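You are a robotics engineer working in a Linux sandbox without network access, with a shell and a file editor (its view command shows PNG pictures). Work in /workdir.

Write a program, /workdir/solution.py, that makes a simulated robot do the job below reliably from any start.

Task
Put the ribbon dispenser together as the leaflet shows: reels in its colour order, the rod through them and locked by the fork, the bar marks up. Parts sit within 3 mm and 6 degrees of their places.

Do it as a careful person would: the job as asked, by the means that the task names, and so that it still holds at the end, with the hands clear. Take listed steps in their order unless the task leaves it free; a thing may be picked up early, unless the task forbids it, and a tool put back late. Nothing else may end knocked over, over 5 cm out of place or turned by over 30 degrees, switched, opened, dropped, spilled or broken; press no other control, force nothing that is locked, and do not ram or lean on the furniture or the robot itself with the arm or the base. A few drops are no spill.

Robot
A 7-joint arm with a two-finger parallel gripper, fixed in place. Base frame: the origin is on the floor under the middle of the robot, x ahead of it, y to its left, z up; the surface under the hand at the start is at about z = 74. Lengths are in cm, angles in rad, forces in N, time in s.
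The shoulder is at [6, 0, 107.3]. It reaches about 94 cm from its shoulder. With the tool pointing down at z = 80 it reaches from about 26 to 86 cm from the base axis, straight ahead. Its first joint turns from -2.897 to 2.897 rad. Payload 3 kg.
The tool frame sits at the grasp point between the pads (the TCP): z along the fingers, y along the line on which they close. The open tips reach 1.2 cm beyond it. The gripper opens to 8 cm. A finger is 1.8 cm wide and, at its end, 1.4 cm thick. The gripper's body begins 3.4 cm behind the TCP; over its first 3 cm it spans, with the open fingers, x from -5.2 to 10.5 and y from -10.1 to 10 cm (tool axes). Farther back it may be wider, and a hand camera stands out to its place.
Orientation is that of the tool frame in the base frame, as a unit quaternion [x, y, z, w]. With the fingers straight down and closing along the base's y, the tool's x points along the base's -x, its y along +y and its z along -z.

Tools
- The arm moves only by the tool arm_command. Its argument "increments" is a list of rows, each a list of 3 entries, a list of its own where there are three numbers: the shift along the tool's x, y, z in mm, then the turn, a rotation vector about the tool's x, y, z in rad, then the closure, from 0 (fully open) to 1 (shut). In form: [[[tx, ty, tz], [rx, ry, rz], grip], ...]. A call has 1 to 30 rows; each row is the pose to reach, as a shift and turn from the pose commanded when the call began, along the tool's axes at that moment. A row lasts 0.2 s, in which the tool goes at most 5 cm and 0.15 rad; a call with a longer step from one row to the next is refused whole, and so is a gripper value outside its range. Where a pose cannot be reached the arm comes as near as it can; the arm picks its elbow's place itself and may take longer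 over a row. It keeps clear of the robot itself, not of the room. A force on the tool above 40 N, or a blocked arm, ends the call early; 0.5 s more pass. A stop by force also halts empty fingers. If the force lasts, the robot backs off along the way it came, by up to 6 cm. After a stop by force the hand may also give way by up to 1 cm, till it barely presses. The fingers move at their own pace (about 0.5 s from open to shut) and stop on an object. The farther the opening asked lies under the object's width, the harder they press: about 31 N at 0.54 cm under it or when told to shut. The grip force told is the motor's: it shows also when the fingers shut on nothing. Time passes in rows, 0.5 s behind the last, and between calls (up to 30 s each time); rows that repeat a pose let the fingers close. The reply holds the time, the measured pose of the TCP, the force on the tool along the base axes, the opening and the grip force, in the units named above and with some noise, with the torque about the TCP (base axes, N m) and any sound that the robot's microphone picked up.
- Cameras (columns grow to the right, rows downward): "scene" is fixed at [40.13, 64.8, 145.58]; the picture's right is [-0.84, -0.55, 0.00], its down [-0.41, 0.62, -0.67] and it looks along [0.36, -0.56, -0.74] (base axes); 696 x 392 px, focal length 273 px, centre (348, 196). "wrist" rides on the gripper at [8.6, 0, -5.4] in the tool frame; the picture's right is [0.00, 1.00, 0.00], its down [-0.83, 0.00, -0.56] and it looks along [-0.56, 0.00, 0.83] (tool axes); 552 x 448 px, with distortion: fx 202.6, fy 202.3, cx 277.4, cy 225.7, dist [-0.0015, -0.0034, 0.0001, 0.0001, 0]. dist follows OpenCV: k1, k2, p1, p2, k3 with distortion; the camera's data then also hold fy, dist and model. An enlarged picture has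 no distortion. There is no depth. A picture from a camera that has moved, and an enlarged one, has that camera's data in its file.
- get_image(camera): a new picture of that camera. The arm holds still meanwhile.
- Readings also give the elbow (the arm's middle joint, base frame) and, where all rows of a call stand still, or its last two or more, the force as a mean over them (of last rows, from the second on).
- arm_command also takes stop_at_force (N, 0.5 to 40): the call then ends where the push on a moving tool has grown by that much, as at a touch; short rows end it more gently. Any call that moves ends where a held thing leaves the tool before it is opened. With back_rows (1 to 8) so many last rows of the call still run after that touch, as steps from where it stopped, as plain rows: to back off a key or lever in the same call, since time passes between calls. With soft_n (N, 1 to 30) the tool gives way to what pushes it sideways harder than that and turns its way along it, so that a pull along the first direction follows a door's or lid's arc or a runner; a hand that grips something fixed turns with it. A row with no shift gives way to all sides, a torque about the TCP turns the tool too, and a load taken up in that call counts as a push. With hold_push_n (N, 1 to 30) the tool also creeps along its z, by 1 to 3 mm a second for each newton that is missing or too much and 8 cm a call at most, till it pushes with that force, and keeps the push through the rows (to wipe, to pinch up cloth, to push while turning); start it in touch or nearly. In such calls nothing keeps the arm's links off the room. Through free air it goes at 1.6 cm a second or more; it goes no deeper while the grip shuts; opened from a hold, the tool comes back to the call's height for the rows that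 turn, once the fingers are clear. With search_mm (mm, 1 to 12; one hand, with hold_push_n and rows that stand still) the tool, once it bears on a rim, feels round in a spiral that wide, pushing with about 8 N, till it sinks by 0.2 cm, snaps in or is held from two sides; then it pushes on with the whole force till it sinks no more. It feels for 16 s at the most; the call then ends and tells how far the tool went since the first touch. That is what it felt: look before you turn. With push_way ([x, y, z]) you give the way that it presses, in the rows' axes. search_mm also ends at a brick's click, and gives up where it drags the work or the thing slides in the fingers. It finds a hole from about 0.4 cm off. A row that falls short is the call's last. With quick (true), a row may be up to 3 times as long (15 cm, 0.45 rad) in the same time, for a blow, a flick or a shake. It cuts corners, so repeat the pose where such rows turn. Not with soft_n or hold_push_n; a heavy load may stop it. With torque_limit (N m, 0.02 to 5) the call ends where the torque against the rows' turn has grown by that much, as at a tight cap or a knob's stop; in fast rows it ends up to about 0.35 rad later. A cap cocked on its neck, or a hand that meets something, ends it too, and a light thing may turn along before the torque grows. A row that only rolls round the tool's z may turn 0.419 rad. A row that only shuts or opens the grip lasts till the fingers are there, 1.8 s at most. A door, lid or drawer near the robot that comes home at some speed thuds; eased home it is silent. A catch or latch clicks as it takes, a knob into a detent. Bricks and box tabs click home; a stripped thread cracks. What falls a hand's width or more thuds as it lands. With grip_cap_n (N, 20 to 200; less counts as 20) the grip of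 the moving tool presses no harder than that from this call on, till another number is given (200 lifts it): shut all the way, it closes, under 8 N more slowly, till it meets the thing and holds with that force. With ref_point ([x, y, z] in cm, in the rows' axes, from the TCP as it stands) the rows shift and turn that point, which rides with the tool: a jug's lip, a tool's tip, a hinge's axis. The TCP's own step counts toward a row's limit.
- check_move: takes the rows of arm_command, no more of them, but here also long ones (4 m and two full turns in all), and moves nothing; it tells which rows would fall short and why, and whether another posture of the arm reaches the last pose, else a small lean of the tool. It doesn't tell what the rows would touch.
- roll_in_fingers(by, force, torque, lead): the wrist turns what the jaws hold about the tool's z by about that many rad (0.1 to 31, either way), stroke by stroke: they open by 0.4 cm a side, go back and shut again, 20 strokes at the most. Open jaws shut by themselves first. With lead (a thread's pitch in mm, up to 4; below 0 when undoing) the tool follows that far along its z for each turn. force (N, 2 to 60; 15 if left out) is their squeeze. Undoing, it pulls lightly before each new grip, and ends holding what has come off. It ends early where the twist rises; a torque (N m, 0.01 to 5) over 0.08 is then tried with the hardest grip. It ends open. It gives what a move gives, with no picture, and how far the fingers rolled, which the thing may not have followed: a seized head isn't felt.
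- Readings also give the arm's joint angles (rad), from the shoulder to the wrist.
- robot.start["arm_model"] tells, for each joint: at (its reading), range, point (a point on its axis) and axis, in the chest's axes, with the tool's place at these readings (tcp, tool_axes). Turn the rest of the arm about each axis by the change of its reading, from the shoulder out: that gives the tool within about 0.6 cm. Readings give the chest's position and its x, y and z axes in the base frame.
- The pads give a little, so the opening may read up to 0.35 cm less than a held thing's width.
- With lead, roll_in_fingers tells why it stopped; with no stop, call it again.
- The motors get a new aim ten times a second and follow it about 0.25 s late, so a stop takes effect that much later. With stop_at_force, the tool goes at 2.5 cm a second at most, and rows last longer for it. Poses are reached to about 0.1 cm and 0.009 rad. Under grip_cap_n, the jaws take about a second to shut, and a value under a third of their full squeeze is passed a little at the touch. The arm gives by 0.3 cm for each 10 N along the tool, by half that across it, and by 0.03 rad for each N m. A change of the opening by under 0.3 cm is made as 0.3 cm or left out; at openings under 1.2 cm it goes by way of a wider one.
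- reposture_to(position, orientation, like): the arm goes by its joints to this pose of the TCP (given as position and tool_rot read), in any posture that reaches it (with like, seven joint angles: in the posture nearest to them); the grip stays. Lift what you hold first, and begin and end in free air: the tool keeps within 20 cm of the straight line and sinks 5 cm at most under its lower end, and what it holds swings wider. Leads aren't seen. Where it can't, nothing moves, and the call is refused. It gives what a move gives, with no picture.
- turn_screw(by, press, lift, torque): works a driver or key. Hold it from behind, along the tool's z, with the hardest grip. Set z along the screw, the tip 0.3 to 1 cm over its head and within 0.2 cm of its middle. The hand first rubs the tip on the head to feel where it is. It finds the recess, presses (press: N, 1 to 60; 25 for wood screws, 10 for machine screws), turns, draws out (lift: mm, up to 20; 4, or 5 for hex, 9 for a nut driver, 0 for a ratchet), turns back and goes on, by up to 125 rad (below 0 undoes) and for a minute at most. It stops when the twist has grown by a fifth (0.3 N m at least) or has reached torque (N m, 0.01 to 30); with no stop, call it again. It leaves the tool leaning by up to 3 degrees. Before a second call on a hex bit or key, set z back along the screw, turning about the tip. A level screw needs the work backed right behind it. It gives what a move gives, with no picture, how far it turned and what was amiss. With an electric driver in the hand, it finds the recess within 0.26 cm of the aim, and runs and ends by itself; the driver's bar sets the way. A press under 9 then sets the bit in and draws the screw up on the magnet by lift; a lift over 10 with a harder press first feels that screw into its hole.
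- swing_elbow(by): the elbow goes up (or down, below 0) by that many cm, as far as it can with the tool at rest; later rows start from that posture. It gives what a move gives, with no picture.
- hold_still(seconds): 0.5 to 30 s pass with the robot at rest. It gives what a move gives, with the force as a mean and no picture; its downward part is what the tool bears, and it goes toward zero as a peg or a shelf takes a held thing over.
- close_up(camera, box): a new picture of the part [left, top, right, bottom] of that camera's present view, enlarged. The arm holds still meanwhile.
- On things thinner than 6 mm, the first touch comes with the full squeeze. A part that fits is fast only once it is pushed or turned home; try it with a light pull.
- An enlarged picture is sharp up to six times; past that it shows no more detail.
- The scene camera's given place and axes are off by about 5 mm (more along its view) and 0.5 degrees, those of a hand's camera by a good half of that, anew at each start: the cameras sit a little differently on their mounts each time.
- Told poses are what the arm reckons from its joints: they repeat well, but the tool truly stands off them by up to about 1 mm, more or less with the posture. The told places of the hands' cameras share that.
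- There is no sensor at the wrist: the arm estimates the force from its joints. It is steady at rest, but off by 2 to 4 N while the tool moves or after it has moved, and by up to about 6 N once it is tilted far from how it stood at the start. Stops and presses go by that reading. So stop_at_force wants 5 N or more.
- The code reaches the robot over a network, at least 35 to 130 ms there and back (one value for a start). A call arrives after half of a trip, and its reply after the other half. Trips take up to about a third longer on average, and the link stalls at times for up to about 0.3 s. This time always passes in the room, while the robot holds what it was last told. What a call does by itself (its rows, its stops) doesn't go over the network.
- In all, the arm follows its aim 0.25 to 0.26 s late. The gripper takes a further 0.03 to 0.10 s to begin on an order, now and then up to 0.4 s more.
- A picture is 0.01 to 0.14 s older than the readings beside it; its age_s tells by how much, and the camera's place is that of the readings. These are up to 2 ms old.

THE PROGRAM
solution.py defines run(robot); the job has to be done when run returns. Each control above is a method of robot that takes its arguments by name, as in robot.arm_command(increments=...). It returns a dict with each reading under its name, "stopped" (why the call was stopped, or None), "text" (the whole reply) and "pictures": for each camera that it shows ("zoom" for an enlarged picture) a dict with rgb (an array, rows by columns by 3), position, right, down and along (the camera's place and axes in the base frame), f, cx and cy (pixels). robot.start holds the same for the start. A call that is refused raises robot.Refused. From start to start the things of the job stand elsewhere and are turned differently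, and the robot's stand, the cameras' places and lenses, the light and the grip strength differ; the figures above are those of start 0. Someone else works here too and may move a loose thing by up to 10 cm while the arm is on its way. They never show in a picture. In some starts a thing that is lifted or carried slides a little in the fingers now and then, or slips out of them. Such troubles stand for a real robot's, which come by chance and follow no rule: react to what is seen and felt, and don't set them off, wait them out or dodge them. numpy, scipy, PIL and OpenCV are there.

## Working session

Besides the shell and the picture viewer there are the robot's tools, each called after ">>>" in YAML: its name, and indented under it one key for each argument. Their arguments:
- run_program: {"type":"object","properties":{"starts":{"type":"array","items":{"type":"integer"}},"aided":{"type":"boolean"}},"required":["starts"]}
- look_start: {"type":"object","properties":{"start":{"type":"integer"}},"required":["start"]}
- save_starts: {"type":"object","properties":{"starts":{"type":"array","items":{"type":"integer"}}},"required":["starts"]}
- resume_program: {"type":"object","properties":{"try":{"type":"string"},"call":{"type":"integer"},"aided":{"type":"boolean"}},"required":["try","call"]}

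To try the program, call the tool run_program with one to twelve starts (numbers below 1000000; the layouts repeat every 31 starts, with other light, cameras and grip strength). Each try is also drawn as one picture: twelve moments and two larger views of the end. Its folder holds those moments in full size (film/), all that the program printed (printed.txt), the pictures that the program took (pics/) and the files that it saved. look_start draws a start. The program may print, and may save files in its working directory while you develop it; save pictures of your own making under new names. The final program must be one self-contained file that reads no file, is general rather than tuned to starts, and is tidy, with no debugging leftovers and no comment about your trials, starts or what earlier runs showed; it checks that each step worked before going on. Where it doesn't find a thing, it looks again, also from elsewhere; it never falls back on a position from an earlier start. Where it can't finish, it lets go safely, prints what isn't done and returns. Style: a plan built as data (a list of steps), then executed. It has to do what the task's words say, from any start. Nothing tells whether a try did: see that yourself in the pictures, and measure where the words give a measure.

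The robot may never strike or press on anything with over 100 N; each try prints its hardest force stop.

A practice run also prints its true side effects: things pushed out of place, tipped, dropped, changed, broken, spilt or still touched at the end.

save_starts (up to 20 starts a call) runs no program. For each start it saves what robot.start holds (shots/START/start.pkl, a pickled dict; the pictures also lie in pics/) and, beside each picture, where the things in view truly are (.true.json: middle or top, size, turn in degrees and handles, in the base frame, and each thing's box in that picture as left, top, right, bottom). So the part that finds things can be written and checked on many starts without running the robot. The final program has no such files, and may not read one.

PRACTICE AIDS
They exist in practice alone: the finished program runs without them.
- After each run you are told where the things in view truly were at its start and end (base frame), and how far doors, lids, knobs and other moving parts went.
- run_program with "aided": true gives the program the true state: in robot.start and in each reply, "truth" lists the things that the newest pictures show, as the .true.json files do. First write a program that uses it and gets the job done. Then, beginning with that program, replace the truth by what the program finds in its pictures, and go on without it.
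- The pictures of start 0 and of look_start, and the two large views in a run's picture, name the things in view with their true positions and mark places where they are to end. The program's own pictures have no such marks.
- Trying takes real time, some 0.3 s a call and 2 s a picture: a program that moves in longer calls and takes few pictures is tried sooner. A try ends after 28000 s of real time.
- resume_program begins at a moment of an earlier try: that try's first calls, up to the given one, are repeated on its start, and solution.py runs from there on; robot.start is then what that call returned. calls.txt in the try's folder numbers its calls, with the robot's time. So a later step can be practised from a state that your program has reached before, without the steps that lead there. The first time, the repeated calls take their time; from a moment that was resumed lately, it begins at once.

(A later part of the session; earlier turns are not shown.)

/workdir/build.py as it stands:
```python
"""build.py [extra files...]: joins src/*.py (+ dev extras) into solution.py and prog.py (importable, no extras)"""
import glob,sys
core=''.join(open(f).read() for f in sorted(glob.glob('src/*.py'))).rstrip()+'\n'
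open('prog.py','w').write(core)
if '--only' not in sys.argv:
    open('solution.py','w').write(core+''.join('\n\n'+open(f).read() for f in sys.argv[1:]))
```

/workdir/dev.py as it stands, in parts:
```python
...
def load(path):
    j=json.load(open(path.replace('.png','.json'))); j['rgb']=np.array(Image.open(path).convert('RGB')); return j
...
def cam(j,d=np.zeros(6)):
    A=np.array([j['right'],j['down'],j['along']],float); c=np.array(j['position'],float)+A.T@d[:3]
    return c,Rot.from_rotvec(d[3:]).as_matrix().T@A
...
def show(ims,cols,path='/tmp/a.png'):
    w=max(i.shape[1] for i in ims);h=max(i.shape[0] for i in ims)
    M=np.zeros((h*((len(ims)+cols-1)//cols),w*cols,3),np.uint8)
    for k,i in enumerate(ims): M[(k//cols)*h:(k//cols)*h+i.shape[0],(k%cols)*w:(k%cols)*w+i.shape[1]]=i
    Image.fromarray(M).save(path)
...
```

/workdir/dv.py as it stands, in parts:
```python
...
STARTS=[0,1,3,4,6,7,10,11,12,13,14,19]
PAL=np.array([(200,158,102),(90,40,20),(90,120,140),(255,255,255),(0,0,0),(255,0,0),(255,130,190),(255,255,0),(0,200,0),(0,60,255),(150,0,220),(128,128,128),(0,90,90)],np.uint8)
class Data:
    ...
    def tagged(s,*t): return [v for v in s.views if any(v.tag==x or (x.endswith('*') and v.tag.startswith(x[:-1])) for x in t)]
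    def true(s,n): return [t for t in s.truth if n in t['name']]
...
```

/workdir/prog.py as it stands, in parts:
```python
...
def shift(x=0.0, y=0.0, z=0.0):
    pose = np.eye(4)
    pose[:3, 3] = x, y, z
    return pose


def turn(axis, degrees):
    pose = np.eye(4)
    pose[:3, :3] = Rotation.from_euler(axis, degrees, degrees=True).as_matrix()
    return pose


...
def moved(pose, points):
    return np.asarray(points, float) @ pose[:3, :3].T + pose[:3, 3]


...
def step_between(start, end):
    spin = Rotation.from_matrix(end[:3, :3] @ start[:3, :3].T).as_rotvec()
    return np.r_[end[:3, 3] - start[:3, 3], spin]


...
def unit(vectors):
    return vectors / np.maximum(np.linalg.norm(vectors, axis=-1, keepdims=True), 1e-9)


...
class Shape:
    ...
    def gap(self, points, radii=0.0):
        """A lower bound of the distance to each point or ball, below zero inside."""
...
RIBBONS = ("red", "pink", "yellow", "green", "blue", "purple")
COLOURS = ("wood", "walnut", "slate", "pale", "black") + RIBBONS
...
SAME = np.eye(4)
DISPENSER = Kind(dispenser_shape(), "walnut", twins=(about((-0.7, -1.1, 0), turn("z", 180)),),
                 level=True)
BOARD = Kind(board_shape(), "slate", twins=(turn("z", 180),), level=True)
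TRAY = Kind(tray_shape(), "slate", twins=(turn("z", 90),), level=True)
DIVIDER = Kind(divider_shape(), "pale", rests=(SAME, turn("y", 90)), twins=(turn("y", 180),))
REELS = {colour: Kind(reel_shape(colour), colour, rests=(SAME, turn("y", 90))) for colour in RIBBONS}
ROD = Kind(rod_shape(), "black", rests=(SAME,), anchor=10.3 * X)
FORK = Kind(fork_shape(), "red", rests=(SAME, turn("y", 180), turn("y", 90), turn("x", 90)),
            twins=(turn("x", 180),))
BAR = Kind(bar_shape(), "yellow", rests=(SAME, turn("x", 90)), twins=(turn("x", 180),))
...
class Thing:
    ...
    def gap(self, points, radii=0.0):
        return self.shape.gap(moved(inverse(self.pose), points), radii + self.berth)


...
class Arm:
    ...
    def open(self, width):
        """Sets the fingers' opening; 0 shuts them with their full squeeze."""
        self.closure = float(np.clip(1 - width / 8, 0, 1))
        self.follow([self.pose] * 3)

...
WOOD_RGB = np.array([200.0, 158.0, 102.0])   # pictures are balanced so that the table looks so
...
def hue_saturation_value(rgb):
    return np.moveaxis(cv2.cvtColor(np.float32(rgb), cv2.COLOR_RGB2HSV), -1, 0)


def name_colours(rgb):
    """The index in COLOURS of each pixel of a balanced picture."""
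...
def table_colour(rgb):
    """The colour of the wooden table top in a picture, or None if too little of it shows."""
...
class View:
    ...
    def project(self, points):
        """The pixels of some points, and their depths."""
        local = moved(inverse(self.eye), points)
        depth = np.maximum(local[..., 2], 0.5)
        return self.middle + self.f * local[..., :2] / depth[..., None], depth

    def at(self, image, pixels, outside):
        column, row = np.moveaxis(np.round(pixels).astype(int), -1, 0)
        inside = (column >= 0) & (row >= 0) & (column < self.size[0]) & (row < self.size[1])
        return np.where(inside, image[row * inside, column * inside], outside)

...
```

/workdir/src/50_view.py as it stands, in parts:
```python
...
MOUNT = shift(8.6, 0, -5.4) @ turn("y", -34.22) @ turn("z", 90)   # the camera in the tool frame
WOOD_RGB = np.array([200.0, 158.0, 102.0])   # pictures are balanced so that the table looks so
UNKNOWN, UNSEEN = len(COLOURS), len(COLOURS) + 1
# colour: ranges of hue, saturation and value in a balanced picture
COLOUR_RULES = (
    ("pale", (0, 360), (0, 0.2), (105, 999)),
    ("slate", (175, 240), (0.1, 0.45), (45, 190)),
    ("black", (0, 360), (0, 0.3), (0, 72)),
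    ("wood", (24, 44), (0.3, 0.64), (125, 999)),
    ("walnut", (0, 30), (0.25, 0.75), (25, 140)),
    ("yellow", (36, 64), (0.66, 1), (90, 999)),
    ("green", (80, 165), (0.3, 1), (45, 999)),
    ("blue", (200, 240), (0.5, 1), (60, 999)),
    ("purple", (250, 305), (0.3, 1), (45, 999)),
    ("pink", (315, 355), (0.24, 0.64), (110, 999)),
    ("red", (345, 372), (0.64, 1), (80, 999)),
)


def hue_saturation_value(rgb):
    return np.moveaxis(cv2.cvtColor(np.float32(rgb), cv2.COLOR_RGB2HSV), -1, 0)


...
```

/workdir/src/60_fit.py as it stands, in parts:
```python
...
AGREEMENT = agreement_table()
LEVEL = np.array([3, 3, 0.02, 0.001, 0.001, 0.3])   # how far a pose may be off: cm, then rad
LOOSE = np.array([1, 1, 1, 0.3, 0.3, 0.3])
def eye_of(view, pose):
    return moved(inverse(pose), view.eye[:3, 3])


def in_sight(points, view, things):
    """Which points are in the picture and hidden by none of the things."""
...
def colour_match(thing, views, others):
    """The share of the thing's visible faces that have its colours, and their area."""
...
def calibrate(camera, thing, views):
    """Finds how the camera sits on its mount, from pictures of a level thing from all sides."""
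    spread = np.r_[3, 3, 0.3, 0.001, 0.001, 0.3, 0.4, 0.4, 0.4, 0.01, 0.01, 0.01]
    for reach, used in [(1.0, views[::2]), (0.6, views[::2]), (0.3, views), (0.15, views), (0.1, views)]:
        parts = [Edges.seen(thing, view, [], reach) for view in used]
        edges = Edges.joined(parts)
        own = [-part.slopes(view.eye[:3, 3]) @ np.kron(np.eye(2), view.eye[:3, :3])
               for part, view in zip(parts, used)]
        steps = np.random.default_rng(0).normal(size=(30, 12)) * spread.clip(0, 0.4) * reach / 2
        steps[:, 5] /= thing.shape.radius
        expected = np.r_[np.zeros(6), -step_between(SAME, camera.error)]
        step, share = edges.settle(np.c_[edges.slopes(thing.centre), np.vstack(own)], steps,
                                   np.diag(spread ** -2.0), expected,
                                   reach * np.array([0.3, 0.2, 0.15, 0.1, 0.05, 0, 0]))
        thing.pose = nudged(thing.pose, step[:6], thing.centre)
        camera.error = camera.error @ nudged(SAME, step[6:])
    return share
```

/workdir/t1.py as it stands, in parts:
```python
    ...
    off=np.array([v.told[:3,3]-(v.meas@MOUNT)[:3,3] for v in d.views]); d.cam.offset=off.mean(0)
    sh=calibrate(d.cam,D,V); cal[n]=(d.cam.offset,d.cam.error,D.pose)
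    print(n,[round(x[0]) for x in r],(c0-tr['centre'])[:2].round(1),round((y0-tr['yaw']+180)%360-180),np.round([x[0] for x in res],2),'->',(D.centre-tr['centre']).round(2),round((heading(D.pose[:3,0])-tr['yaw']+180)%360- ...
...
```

View /tmp/a.png

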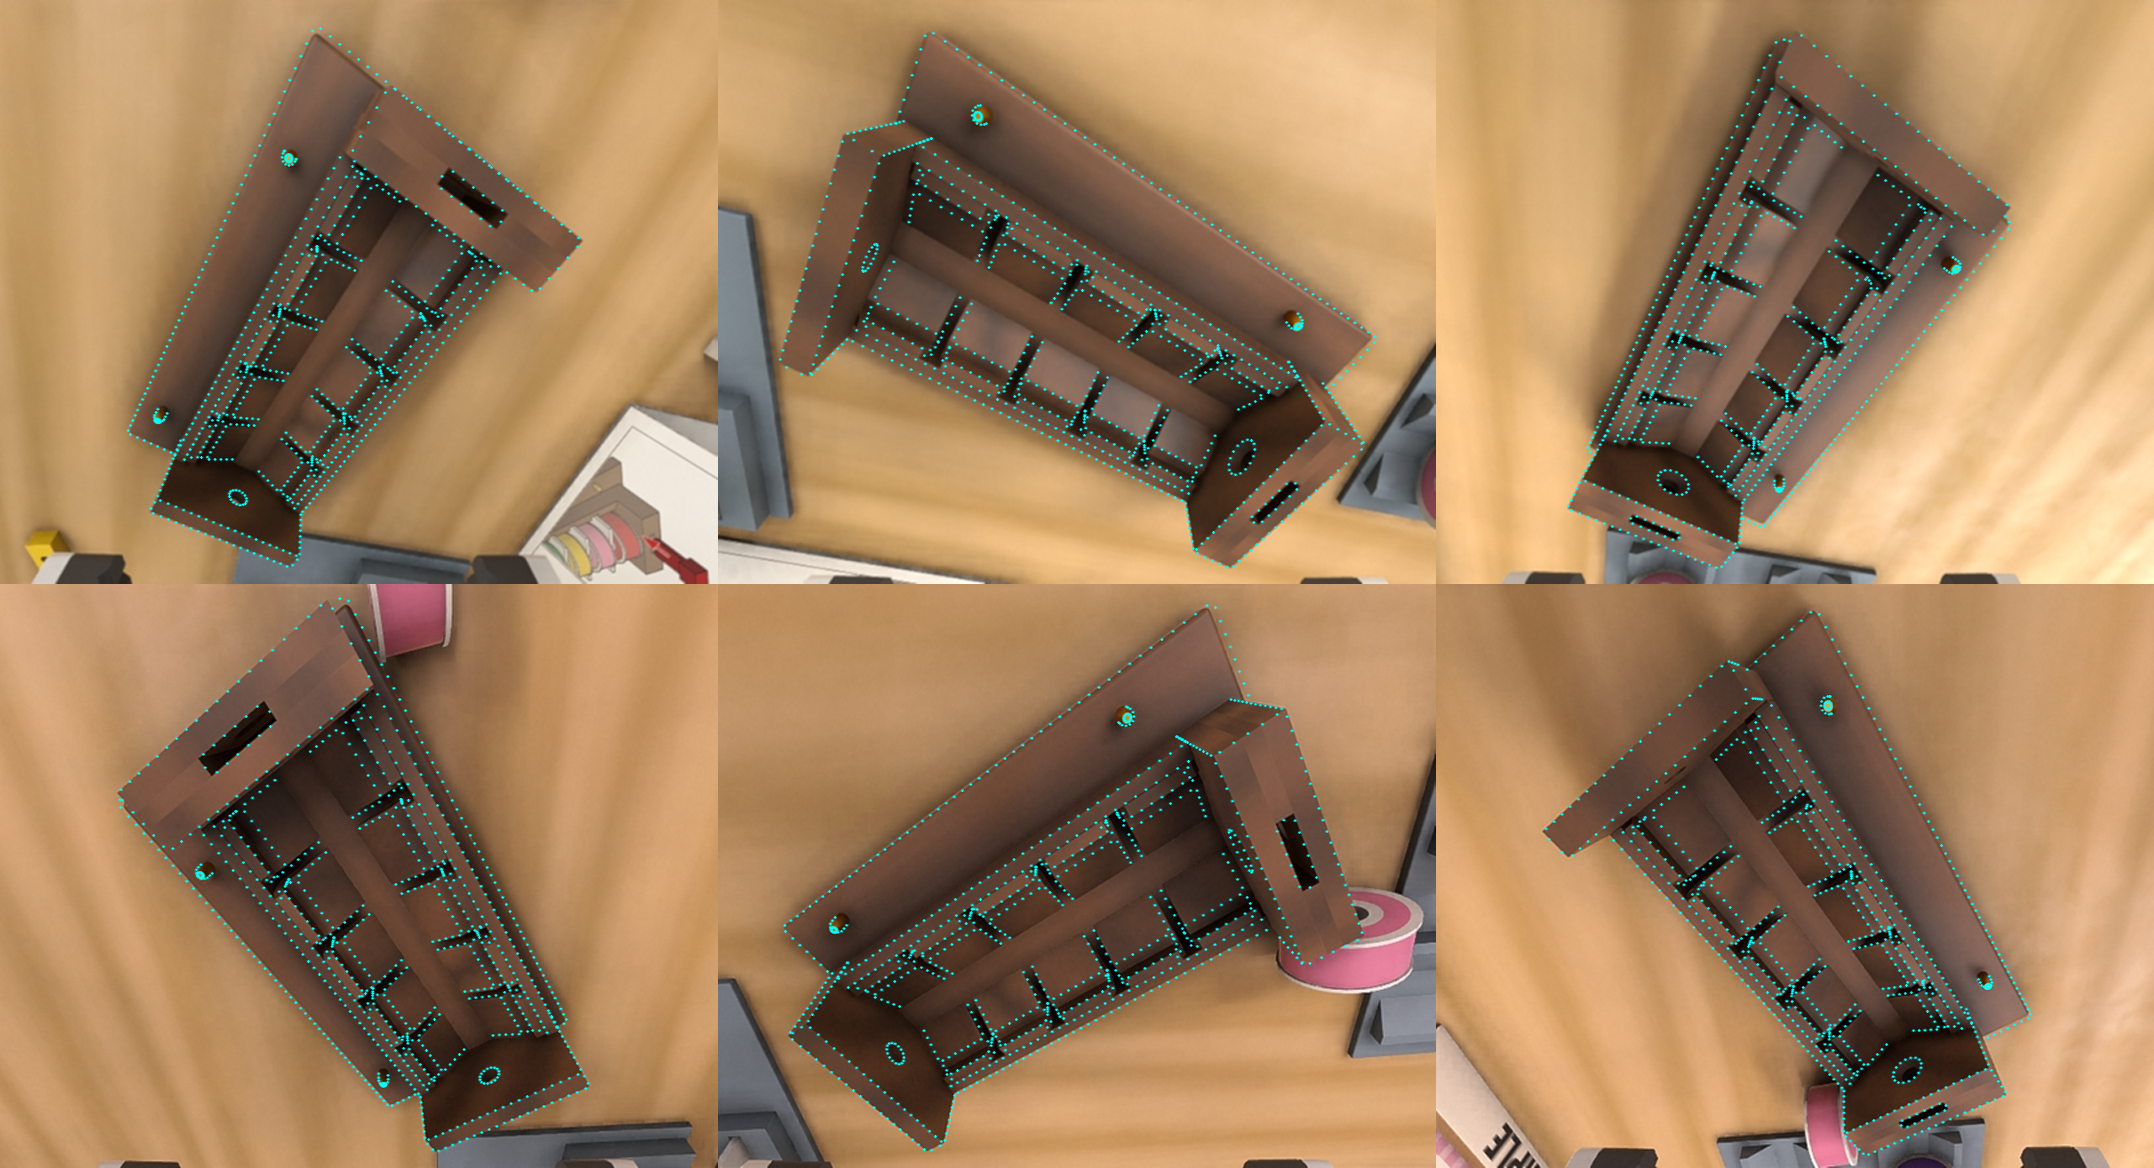

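```bash
cd /workdir && sed -i 's/spread = np.r_\[3, 3, 0.3, 0.001/spread = np.r_[3, 3, 0.02, 0.001/' src/60_fit.py && python3 build.py --only && sed -i "s/sh=calibrate(d.cam,D,V)/sh=calibrate(d.cam,D,V+[v for v in d.views if not v.tag.endswith('zoom') and not v.tag.startswith('disp') for _ in (0,1)])/" t1.py && python3 t1.py | cut -d'>' -f2 | cut -c1-100; cat > /tmp/q.py <<'E'
import sys; sys.path.insert(0,'/workdir')
from dv import *
d=Data(7)
for t in d.truth: print(t)
E
python3 /tmp/q.py
```

```text
 [ 0.03  0.11 -0.04] -0.1 0.50 [ 0.239  0.042 -0.107  0.001 -0.001 -0.002] off [-0.04 -0.08  0.  ] [
 [ 0.    0.03 -0.14] -0.5 0.53 [-0.098  0.089  0.316 -0.003  0.003 -0.002] off [ 0.09 -0.01  0.  ] [
 [-0.12  0.04  0.16] -0.1 0.58 [ 0.112 -0.041  0.009  0.001  0.002  0.   ] off [-0.08  0.05  0.01] [
 [0.16 0.1  0.06] -0.3 0.52 [-0.124  0.243  0.17   0.002  0.005  0.01 ] off [ 0.06 -0.1   0.  ] [0.0
 [ 0.09 -0.12  0.16] 0.0 0.52 [ 0.1   -0.134 -0.334  0.001 -0.005  0.002] off [-0.04 -0.09  0.01] [0
 [0.03 0.13 0.06] -0.1 0.52 [ 0.181  0.089  0.19   0.001  0.007 -0.   ] off [-0.06  0.06  0.01] [0.0
 [ 0.08 -0.11  0.07] 0.4 0.50 [ 0.028  0.109  0.677  0.005 -0.002 -0.002] off [0.07 0.04 0.01] [0.02
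 [-0.05 -0.11  0.1 ] 0.0 0.53 [-0.357 -0.048 -0.672  0.003  0.     0.001] off [-0.05 -0.1   0.01] [0
 [-0.02  0.04 -0.01] 0.1 0.53 [-0.484  0.261 -0.068 -0.006 -0.004  0.001] off [0.05 0.04 0.  ] [0.02
 [0.02 0.02 0.01] 0.1 0.49 [-0.034  0.047  0.44   0.002 -0.001  0.002] off [-0.05  0.09  0.02] [0.02
 [0.1  0.02 0.26] 0.3 0.51 [-0.094  0.18  -0.345  0.005  0.    -0.005] off [-0.01 -0.12  0.01] [0.02
 [0.12 0.06 0.09] -0.0 0.52 [0.053 0.216 0.181 0.    0.003 0.001] off [-0.01 -0.07  0.01] [0.02 0.03
{'name': 'ribbon dispenser', 'centre': [60.7, -5.9, 77.2], 'size': [20.4, 11.4, 6.4], 'yaw': -62.0, 'tilt': 0, 'foot_top_z': [74.0, 80.4]}
{'name': 'ribbon reel', 'centre': [57.2, 19.5, 77.2], 'size': [2.2, 5.2, 5.2], 'yaw': -90.0, 'tilt': 0, 'foot_top_z': [74.6, 79.8]}
{'name': 'ribbon reel', 'centre': [62.7, 6.7, 76.6], 'size': [2.2, 5.2, 5.2], 'yaw': 7.0, 'tilt': 75, 'foot_top_z': [73.4, 79.8]}
{'name': 'ribbon reel', 'centre': [66.8, 25.3, 77.2], 'size': [2.2, 5.2, 5.2], 'yaw': -90.0, 'tilt': 0, 'foot_top_z': [74.6, 79.8]}
{'name': 'ribbon reel', 'centre': [66.0, 33.6, 75.1], 'size': [2.2, 5.2, 5.2], 'yaw': 14.0, 'tilt': 90, 'foot_top_z': [74.0, 76.2]}
{'name': 'ribbon reel', 'centre': [66.8, 19.5, 77.2], 'size': [2.2, 5.2, 5.2], 'yaw': -90.0, 'tilt': 0, 'foot_top_z': [74.6, 79.8]}
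{'name': 'reel divider', 'centre': [76.0, -25.0, 76.8], 'size': [0.4, 6.7, 4.0], 'yaw': -92.0, 'tilt': 0, 'foot_top_z': [74.8, 78.8]}
{'name': 'reel divider', 'centre': [75.9, -28.5, 76.8], 'size': [0.4, 6.7, 4.0], 'yaw': -92.0, 'tilt': 0, 'foot_top_z': [74.8, 78.8]}
{'name': 'reel divider', 'centre': [75.8, -32.0, 76.8], 'size': [0.4, 6.7, 4.0], 'yaw': -92.0, 'tilt': 0, 'foot_top_z': [74.8, 78.8]}
{'name': 'reel divider', 'centre': [75.7, -35.5, 76.8], 'size': [0.4, 6.7, 4.0], 'yaw': -92.0, 'tilt': 0, 'foot_top_z': [74.8, 78.8]}
{'name': 'reel rod', 'centre': [60.7, -40.5, 75.8], 'size': [23.4, 2.4, 2.4], 'yaw': -56.0, 'tilt': 9, 'foot_top_z': [74.4, 77.2]}
{'name': 'locking fork', 'centre': [70.9, -42.5, 77.2], 'size': [1.3, 2.4, 5.2], 'yaw': 169.0, 'tilt': 0, 'foot_top_z': [74.6, 79.8]}
{'name': 'measuring bar', 'centre': [51.6, -38.1, 74.7], 'size': [17.0, 1.8, 1.4], 'yaw': -115.0, 'tilt': 0, 'foot_top_z': [74.0, 75.4]}
{'name': 'purple ribbon reel', 'centre': [57.2, 13.7, 77.2], 'size': [2.2, 5.2, 5.2], 'yaw': -90.0, 'tilt': 0, 'foot_top_z': [74.6, 79.8]}
{'name': 'parts board', 'centre': [71.5, -35.4, 75.6], 'size': [27.0, 17.0, 3.2], 'yaw': -92.0, 'tilt': 0, 'foot_top_z': [74.0, 77.2]}
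{'name': 'reel tray', 'centre': [62.0, 19.5, 74.8], 'size': [19.0, 19.0, 1.7], 'yaw': -90.0, 'tilt': 0, 'foot_top_z': [74.0, 75.7]}
{'name': 'dispenser leaflet', 'centre': [93.0, -25.2, 87.3], 'size': [42.0, 19.3, 26.5], 'yaw': -91.0, 'tilt': 0, 'foot_top_z': [74.0, 100.5]}
{'name': 'sample bouquet', 'centre': [92.5, 10.5, 85.1], 'size': [26.0, 15.0, 22.1], 'yaw': -90.0, 'tilt': 0, 'foot_top_z': [74.0, 96.1]}
```

```bash
cd /workdir && python3 - <<'E'
import re
s=open('src/60_fit.py').read()
s=s.replace("""    spread = np.r_[3, 3, 0.02, 0.001, 0.001, 0.3, 0.4, 0.4, 0.4, 0.01, 0.01, 0.01]
""","""    spread = np.r_[3, 3, 0.004, 1e-4, 1e-4, 0.3, 0.1, 0.1, 0.1, 0.002, 0.002, 0.002]
    start = thing.pose
""")
s=s.replace("expected = np.r_[np.zeros(6), -step_between(SAME, camera.error)]","expected = np.r_[step_between(thing.pose, start), -step_between(SAME, camera.error)]")
s=s.replace("size=(30, 12)) * spread.clip(0, 0.4) * reach / 2","size=(30, 12)) * spread.clip(0, 0.1) * reach * 2")
s=s.replace("LEVEL = np.array([3, 3, 0.02, 0.001, 0.001, 0.3])","LEVEL = np.array([3, 3, 0.004, 1e-4, 1e-4, 0.3])")
open('src/60_fit.py','w').write(s)
E
python3 build.py --only && python3 t1.py | cut -d'>' -f2 | cut -c1-72
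cat >> dv.py <<'E'
def calibrated(n):
    d=Data(n); d.cam.offset,d.cam.error,d.D=pickle.load(open('/workdir/cal.pkl','rb'))[n]; d.cam.doubt=0.15; return d
def true_pose(t,shape):
    p=shift(*t['centre'])@turn('z',t['yaw'])
    if t['tilt']==90: p=p@turn('y',90)
    return p@shift(*-shape.centre)
def balanced(v):
    wood=table_colour(v.rgb); cast=v.camera.wood; b=1.0 if wood is None else wood[:2].sum()/cast[:2].sum()
    return cv2.GaussianBlur(np.float32(v.rgb),(0,0),0.6)*WOOD_RGB/cast/b
E
cat > /tmp/q.py <<'E'
import sys; sys.path.insert(0,'/workdir')
from dv import *
rows={c:[] for c in COLOURS}
for n in STARTS:
    d=calibrated(n); V=[v for v in d.views if not v.tag.endswith('zoom')]
    T=[Thing('d',DISPENSER.shape,d.D)]
    for t in d.truth:
        k={'parts board':BOARD,'reel tray':TRAY,'measuring bar':BAR,'reel divider':DIVIDER,'locking fork':FORK,'reel rod':ROD}.get(t['name'])
        if t['tilt'] not in (0,90) or (t['tilt']==90 and 'reel'!=t['name'][-4:]): continue
        if t['name'].endswith('n reel'):
            best=max(RIBBONS,key=lambda c:colour_match(Thing('',REELS[c].shape,true_pose(t,REELS[c].shape)),V[:4],[])[0]); k=REELS[best]
        if k: T.append(Thing(t['name'],k.shape,true_pose(t,k.shape)))
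    for v in V:
        B=balanced(v)
        for t in T:
            pts,nrm,col,a=t.shape.skin; P_=moved(t.pose,pts); f=np.sum(unit(eye_of(v,t.pose)-pts)*nrm,1)
            ok=(f>.3)&(col>=0)
            for dx in (X,-X,Y,-Y,Z,-Z): 
                q=pts+.25*(dx-nrm*(nrm@dx)[:,None]); ok&=np.abs(t.shape.gap(q))<.02
            if not ok.any(): continue
            ok[ok]=in_sight(P_[ok],v,T)
            u=np.round(v.project(P_[ok])[0]).astype(int)
            for c,px,w in zip(col[ok],B[u[:,1],u[:,0]],f[ok]*a): rows[COLOURS[c]].append((*px,n))
pickle.dump(rows,open('/tmp/rows.pkl','wb'))
for c,r in rows.items():
    if not r: continue
    r=np.array(r); h,s,v=hue_saturation_value(r[None,:,:3]); lab=name_colours(r[None,:,:3])[0]; h=h[0]
    if c in('red','walnut'): h=(h+180)%360-180
    print(c,len(r),'H',np.percentile(h,(3,15,50,85,97)).round(),'S',np.percentile(s,(3,15,50,85,97)).round(2),'V',np.percentile(v,(3,15,50,85,97)).round(),{(COLOURS+('?',))[i]:round(float(np.mean(lab==i)),2) for i in range(12) if np.mean(lab==i)>.02})
E
python3 /tmp/q.py
```

```text
 [ 0.03  0.11 -0.  ] -0.1 0.49 [ 0.239  0.054 -0.129  0.001 -0.001 -0.00
 [ 0.    0.03 -0.  ] -0.5 0.53 [-0.098  0.17   0.205 -0.002  0.003 -0.00
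 [-0.12  0.04  0.01] -0.1 0.58 [ 0.11  -0.106  0.129  0.002  0.002  0.  
 [ 0.16  0.1  -0.  ] -0.2 0.52 [-0.122  0.202  0.218  0.002  0.005  0.01
 [ 0.09 -0.12  0.  ] 0.1 0.52 [ 0.092 -0.219 -0.212  0.002 -0.005  0.001
 [ 0.03  0.14 -0.  ] -0.0 0.51 [ 0.18   0.068  0.238  0.002  0.007 -0.  
 [ 0.08 -0.11  0.  ] 0.4 0.50 [ 0.028  0.072  0.727  0.005 -0.002 -0.002
 [-0.05 -0.11  0.01] 0.0 0.53 [-0.362 -0.089 -0.603  0.004  0.001  0.001
 [-0.02  0.04 -0.  ] 0.1 0.53 [-0.484  0.269 -0.077 -0.005 -0.004  0.001
 [ 0.02  0.02 -0.  ] 0.1 0.49 [-0.034  0.045  0.444  0.002 -0.001  0.002
 [0.1  0.02 0.01] 0.4 0.50 [-0.099  0.044 -0.14   0.006  0.    -0.005] o
 [0.12 0.06 0.  ] -0.1 0.52 [0.053 0.177 0.256 0.001 0.003 0.001] off [-
walnut 12569 H [21. 23. 24. 26. 29.] S [0.32 0.43 0.53 0.68 0.76] V [ 32.  50.  76. 109. 128.] {'walnut': 0.93, '?': 0.06}
slate 40059 H [ 30. 164. 192. 201. 215.] S [0.03 0.06 0.09 0.11 0.36] V [ 54.  74. 102. 125. 152.] {'slate': 0.19, 'pale': 0.33, 'black': 0.13, '?': 0.33}
pale 56612 H [18. 33. 40. 47. 94.] S [0.05 0.08 0.12 0.17 0.26] V [ 60.  83. 112. 149. 227.] {'pale': 0.55, 'black': 0.08, '?': 0.36}
black 1369 H [  6.  19.  31.  42. 350.] S [0.04 0.08 0.15 0.26 0.44] V [21. 28. 41. 59. 82.] {'walnut': 0.06, 'black': 0.82, '?': 0.11}
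red 9581 H [ 0.  2.  3.  8. 14.] S [0.26 0.48 0.73 0.8  0.83] V [ 58.  77. 113. 177. 206.] {'walnut': 0.24, 'red': 0.6, '?': 0.15}
pink 6429 H [  1.   6. 347. 356. 359.] S [0.23 0.32 0.43 0.48 0.52] V [ 74. 100. 136. 225. 258.] {'walnut': 0.2, 'pink': 0.43, '?': 0.36}
yellow 23004 H [38. 42. 45. 46. 47.] S [0.36 0.65 0.8  0.89 0.97] V [ 83. 120. 204. 242. 263.] {'wood': 0.05, 'yellow': 0.81, '?': 0.13}
green 5239 H [ 56.  80. 103. 115. 117.] S [0.13 0.24 0.45 0.58 0.69] V [ 47.  64. 146. 192. 234.] {'pale': 0.08, 'black': 0.02, 'green': 0.67, '?': 0.23}
blue 5169 H [218. 219. 222. 240. 317.] S [0.06 0.15 0.51 0.67 0.72] V [ 48.  65.  89. 169. 210.] {'slate': 0.2, 'pale': 0.03, 'black': 0.09, 'blue': 0.48, '?': 0.19}
purple 6303 H [ 18. 275. 287. 322. 349.] S [0.12 0.18 0.42 0.54 0.57] V [ 42.  61.  85. 136. 176.] {'pale': 0.06, 'black': 0.06, 'purple': 0.59, '?': 0.28}
```

```bash
cd /workdir && cat > /tmp/q2.py <<'E'
import sys; sys.path.insert(0,'/workdir')
from dv import *
rows=pickle.load(open('/tmp/rows.pkl','rb'))
for c in('slate','pale','walnut'):
    r=np.array(rows[c]); print(c,[tuple((np.median(r[r[:,3]==n,:3]/r[r[:,3]==n,1:2],0)[[0,2]]).round(2).tolist()) for n in STARTS])
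W=[]
for n in STARTS:
    d=calibrated(n)
    for v in d.tagged('over')[:2]+d.tagged('disp')[:2]:
        B=balanced(v); m=ndimage.binary_erosion(ndimage.binary_closing(v.labels==0,iterations=6),iterations=3); W.append(B[m][::150])
rows['wood']=np.c_[np.vstack(W),np.zeros(sum(map(len,W)))]
A=np.full((760,760,3),200,np.uint8); Bm=A.copy(); pts=[]
for i,c in enumerate(COLOURS):
    r=np.array(rows[c]); r=r[np.random.permutation(len(r))[:2500],:3]*(197/200,1,110/102); h,s,v=(x[0] for x in hue_saturation_value(r[None]))
    pts+=[(a,b,e,i) for a,b,e in zip(h,s,v)]
for k in np.random.permutation(len(pts)):
    h,s,v,i=pts[k]; col=PAL[i].tolist()
    cv2.circle(A,(int(((h+60)%360)*2+20),int(740-s*720)),1,col,-1)
    if (h+25)%360<80: cv2.circle(Bm,(int(((h+25)%360)*9+20),int(740-v*2.7)),1,col,-1) if s>.25 else 0
for h in range(0,360,20): cv2.putText(A,str(h),(int(((h+60)%360)*2+12),755),0,.4,(0,0,0))
for s in range(0,10): cv2.putText(A,'.%d'%s,(0,740-s*72),0,.4,(0,0,0))
for h in range(-20,55,5): cv2.putText(Bm,str(h),((h+25)*9+14,755),0,.4,(0,0,0))
for v in range(0,260,25): cv2.putText(Bm,str(v),(0,int(740-v*2.7)),0,.4,(0,0,0))
show([A,Bm],2)
E
python3 /tmp/q2.py
```

```text
slate [(0.94, 1.0), (0.95, 1.04), (0.94, 1.01), (0.95, 1.01), (0.93, 1.01), (0.93, 1.02), (0.92, 1.03), (0.93, 1.02), (0.92, 1.02), (0.93, 1.02), (0.94, 1.03), (0.93, 1.02)]
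pale [(1.05, 0.9), (1.06, 0.94), (1.05, 0.91), (1.07, 0.9), (1.03, 0.92), (1.04, 0.92), (1.03, 0.93), (1.04, 0.92), (1.03, 0.93), (1.03, 0.93), (1.04, 0.93), (1.04, 0.92)]
walnut [(1.45, 0.69), (1.47, 0.7), (1.45, 0.7), (1.49, 0.65), (1.46, 0.66), (1.46, 0.69), (1.44, 0.68), (1.46, 0.67), (1.45, 0.69), (1.46, 0.66), (1.47, 0.67), (1.46, 0.69)]
```

View /tmp/a.png

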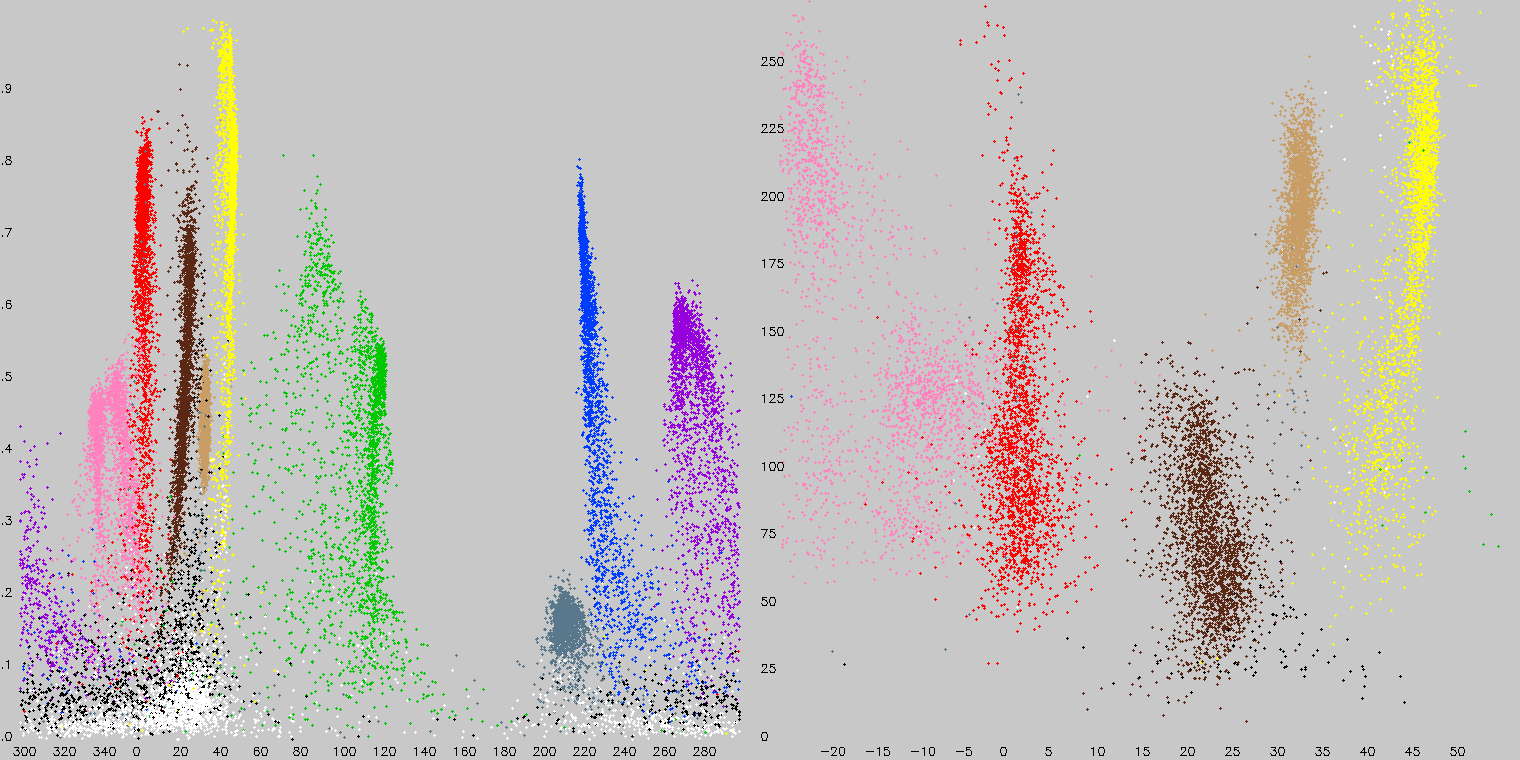

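```bash
cd /workdir && python3 - <<'E'
s=open('src/50_view.py').read()
a=s.index('COLOUR_RULES = ('); b=s.index('def hue_sat')
s=s[:a]+'''COLOUR_RULES = (
    ("pale", (0, 360), (0, 0.21), (62, 999)),
    ("black", (0, 360), (0, 0.36), (0, 62)),
    ("slate", (192, 228), (0.085, 0.27), (48, 200)),
    ("wood", (27, 38), (0.28, 0.6), (115, 999)),
    ("walnut", (12, 29), (0.26, 0.9), (15, 135)),
    ("yellow", (38, 58), (0.5, 1), (55, 999)),
    ("green", (72, 140), (0.22, 1), (35, 999)),
    ("blue", (210, 242), (0.28, 1), (35, 999)),
    ("purple", (255, 312), (0.24, 1), (35, 999)),
    ("red", (350, 371), (0.42, 1), (40, 999)),
    ("pink", (322, 358), (0.22, 0.57), (60, 999)),
)


'''+s[b:]
s=s.replace('[200.0, 158.0, 102.0]','[197.0, 158.0, 110.0]')
open('src/50_view.py','w').write(s)
E
python3 build.py --only; python3 /tmp/q.py | sed 's/H \[.*\] {/{/'; cat > /tmp/q2.py <<'E'
import sys; sys.path.insert(0,'/workdir')
from dv import *
ims=[]
for n,k in((0,1),(7,2),(13,1)):
    d=calibrated(n); v=d.tagged('over')[k]; w=d.tagged('leaflet')[0]; ims+=[v.rgb,PAL[v.labels],PAL[w.labels]]
show(ims,3)
E
python3 /tmp/q2.py
```

```text
walnut 12569 {'walnut': 0.94, '?': 0.04}
slate 40059 {'slate': 0.86, 'pale': 0.08, 'black': 0.02}
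pale 56612 {'pale': 0.93, 'black': 0.04}
black 1369 {'walnut': 0.04, 'pale': 0.1, 'black': 0.83, '?': 0.03}
red 9581 {'pale': 0.03, 'red': 0.85, 'pink': 0.04, '?': 0.08}
pink 6429 {'pale': 0.05, 'pink': 0.87, '?': 0.06}
yellow 23004 {'yellow': 0.89, '?': 0.09}
green 5239 {'pale': 0.18, 'green': 0.76, '?': 0.05}
blue 5169 {'pale': 0.13, 'black': 0.03, 'blue': 0.77, '?': 0.06}
purple 6303 {'pale': 0.17, 'purple': 0.77, '?': 0.04}Traceback (most recent call last):
  File "/tmp/q2.py", line 5, in <module>
    d=calibrated(n); v=d.tagged('over')[k]; w=d.tagged('leaflet')[0]; ims+=[v.rgb,PAL[v.labels],PAL[w.labels]]
                                              ~~~~~~~~~~~~~~~~~~~^^^
IndexError: list index out of range
```

View /tmp/a.png

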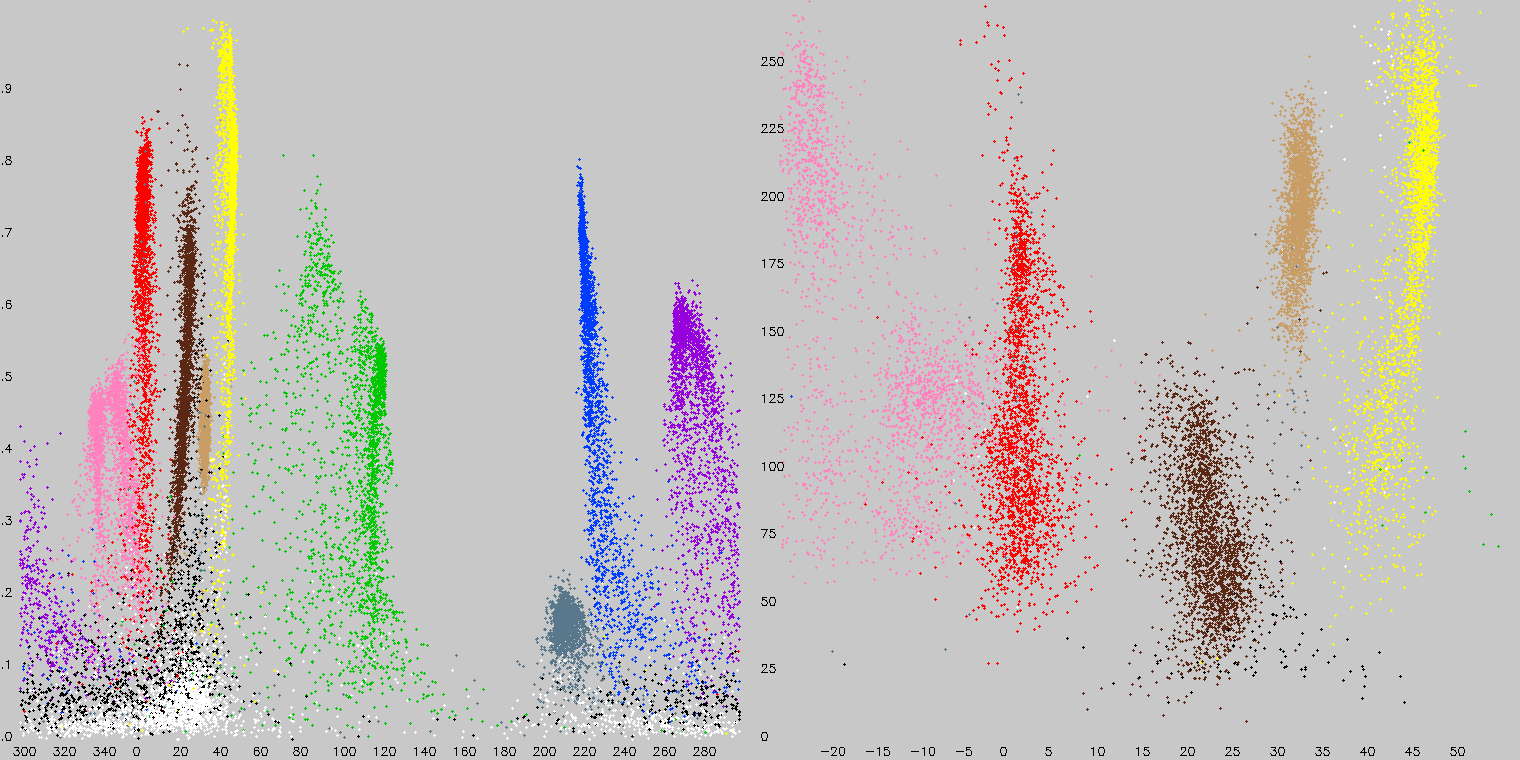

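```bash
cd /workdir && cat > /tmp/q2.py <<'E'
import sys; sys.path.insert(0,'/workdir')
from dv import *
ims=[]
for n in STARTS:
    d=calibrated(n); print(n,len(d.tagged('over')),len(d.tagged('leaflet*')),[(t['centre'],t['yaw']) for t in d.true('leaflet')+d.true('bouquet')])
    if n in (1,7,13):
        v=d.tagged('over')[1]; w=(d.tagged('leaflet')+[v])[0]; ims+=[PAL[v.labels],w.rgb,PAL[w.labels]]
show(ims,3)
E
python3 /tmp/q2.py
```

```text
0 3 2 [([92.3, -6.2, 87.3], -91.0), ([92.5, 30.5, 85.1], -90.0)]
1 3 0 [([97.9, -7.0, 87.3], -90.0), ([97.5, 30.5, 85.1], -90.0)]
3 3 2 [([92.9, -7.0, 87.3], -90.0), ([92.5, 30.5, 85.1], -90.0)]
4 4 0 [([80.1, 58.8, 87.3], -45.0), ([54.4, 83.4, 85.1], -45.0)]
6 3 2 [([93.1, -15.8, 87.3], -90.0), ([92.5, 20.5, 85.1], -90.0)]
7 4 0 [([93.0, -25.2, 87.3], -91.0), ([92.5, 10.5, 85.1], -90.0)]
10 3 0 [([81.0, 56.7, 87.3], -48.0), ([54.4, 83.4, 85.1], -45.0)]
11 3 0 [([81.1, 56.8, 87.3], -45.0), ([54.4, 83.4, 85.1], -45.0)]
12 3 2 [([92.2, -15.6, 87.3], -89.0), ([92.5, 20.5, 85.1], -90.0)]
13 4 2 [([93.2, -26.1, 87.3], -91.0), ([92.5, 10.5, 85.1], -90.0)]
14 3 0 [([80.9, 57.2, 87.3], -46.0), ([54.4, 83.4, 85.1], -45.0)]
19 3 2 [([92.9, -12.0, 87.3], -90.0), ([92.5, 25.5, 85.1], -90.0)]
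```

View /tmp/a.png

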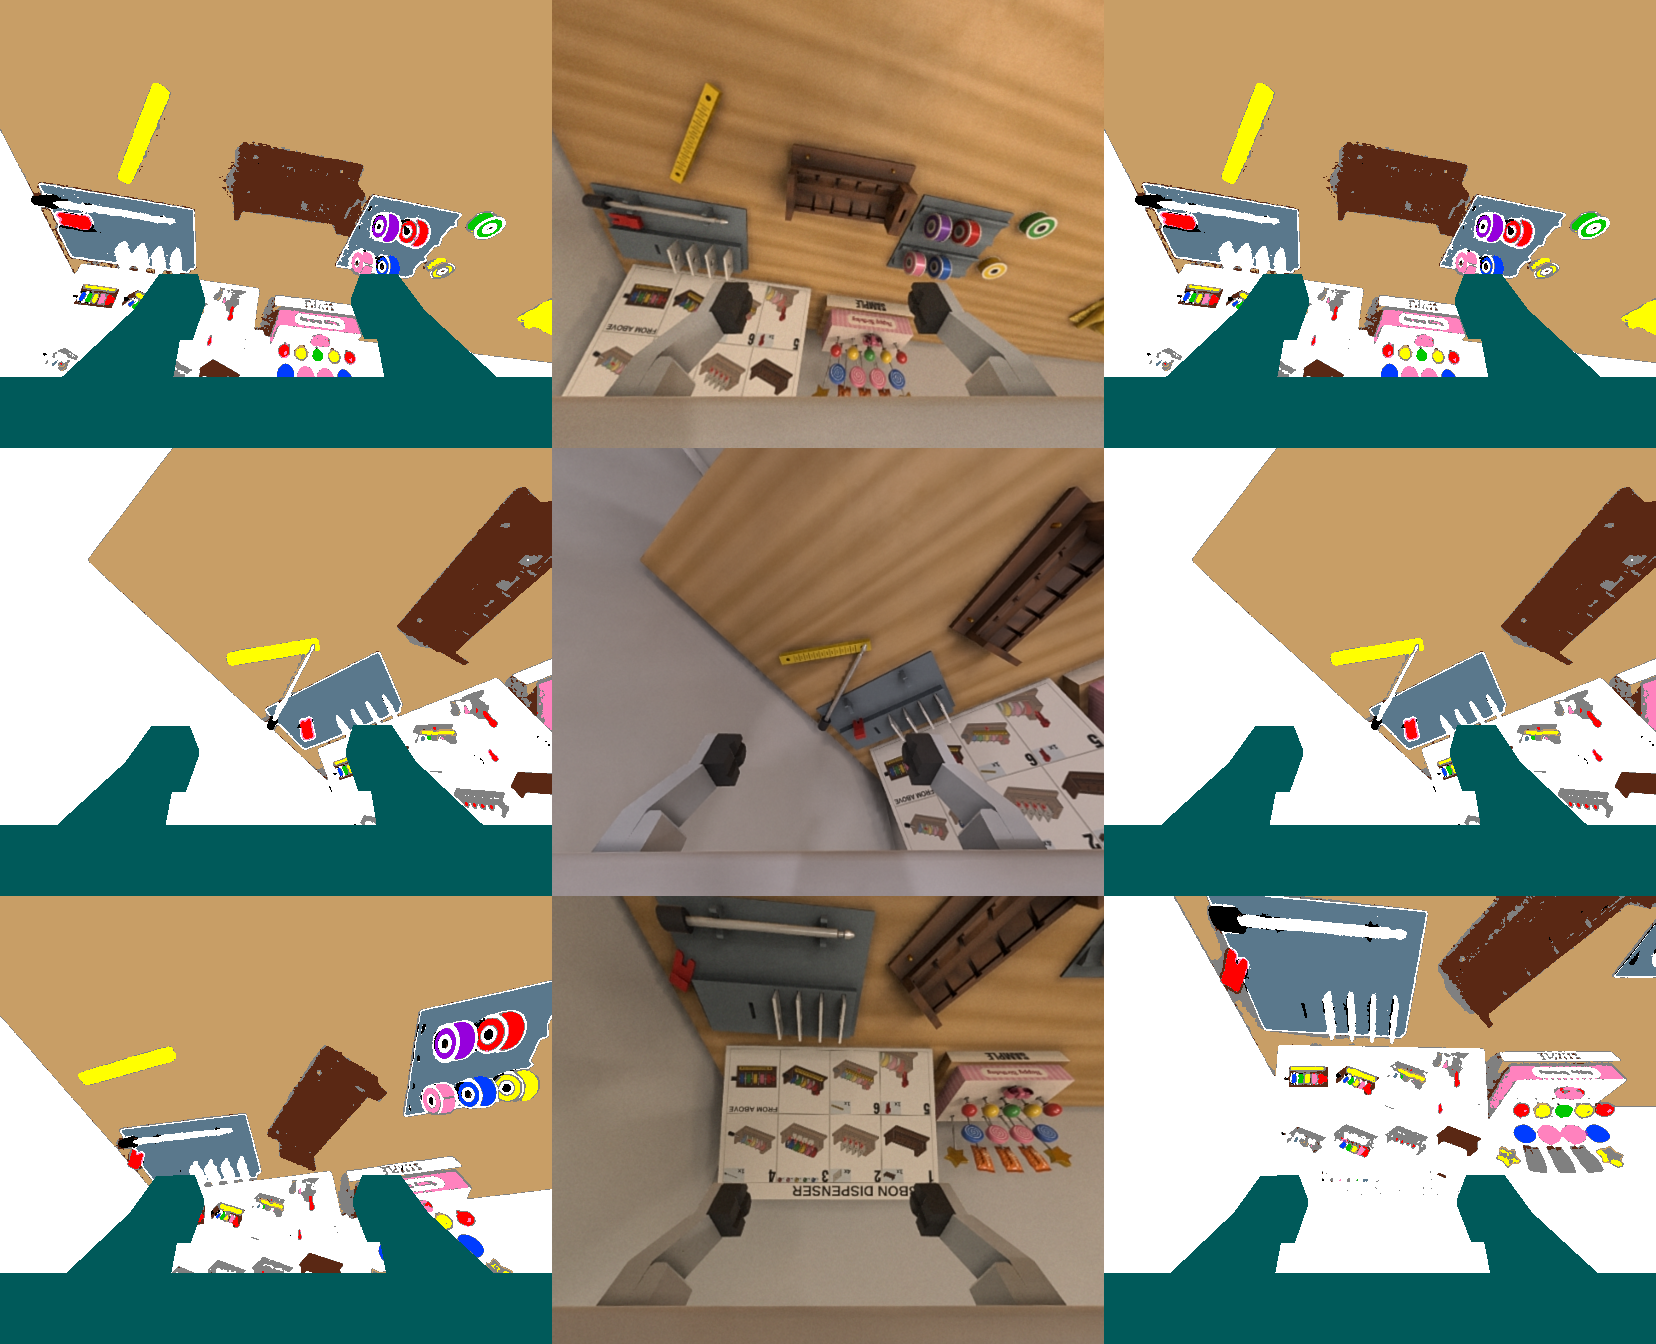

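```bash
cd /workdir && cat > /tmp/q2.py <<'E'
import sys; sys.path.insert(0,'/workdir')
from dv import *
from scipy.optimize import minimize
def rect(v,F,s=25,u=(-23,23),w=(-1,33)):
    A,B=np.meshgrid(np.arange(u[0],u[1],1/s),np.arange(w[1],w[0],-1/s)); Pn=moved(F,np.dstack([A,0*A,B])); uv=np.float32(v.project(Pn)[0])
    return cv2.remap(v.rgb,uv,None,cv2.INTER_CUBIC),v.at(v.open_pixels,uv,False)
ims=[]
for n in (0,3,6,13,19):
    d=calibrated(n); t=d.true('leaflet')[0]; V=d.tagged('leaflet')+d.tagged('over')+[d.cam.first]
    def frame(p): return shift(*t['centre'][:2],74)@turn('z',t['yaw']+p[2])@shift(0,p[0],0)@turn('x',-p[1])
    def cost(p):
        R=[rect(v,frame(p),4,(-19,19),(1,28)) for v in V]; c=0
        G=[(lambda g:g-cv2.GaussianBlur(g,(0,0),6))(cv2.GaussianBlur(np.log(np.float32(r[0][...,2])+20),(0,0),1)) for r in R]
        for g,r in zip(G[1:],R[1:]):
            m=ndimage.binary_erosion(r[1]&R[0][1],iterations=8)
            if m.sum()>500: c-=np.corrcoef(g[m],G[0][m])[0,1]
        return c
    p0=min(([a,b,0] for a in(-10,-9,-8,-7) for b in(20,25,30)),key=cost)
    r=minimize(cost,p0,method='Nelder-Mead',options=dict(initial_simplex=np.r_[[p0],p0+np.diag([.5,2,.5])],xatol=.02)); print(n,r.x,r.fun)
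    if n in(13,3):
        im=rect(d.tagged('leaflet')[0],frame(r.x),20)[0].copy()
        for x in range(-20,21,5):
            for z in range(0,31,5): cv2.drawMarker(im,((x+23)*20,(33-z)*20),(0,255,255),cv2.MARKER_CROSS,9,1)
        ims.append(im)
    if n==13: zoom=rect(d.tagged('leaflet_zoom')[0],frame(r.x),40,(0,23),(-1,16))[0]
show(ims+[zoom],2)
E
python3 /tmp/q2.py
```

```text
0 [-9.998 31.004  0.339] -3.918642468729973
3 [-9.966 30.78   0.115] -3.929629692430271
6 [-9.948 30.671 -0.023] -2.9757423662234497
13 [-9.89  30.108 -0.333] -3.959972336811001
19 [-9.805 30.66   0.533] -2.959781833653399
```

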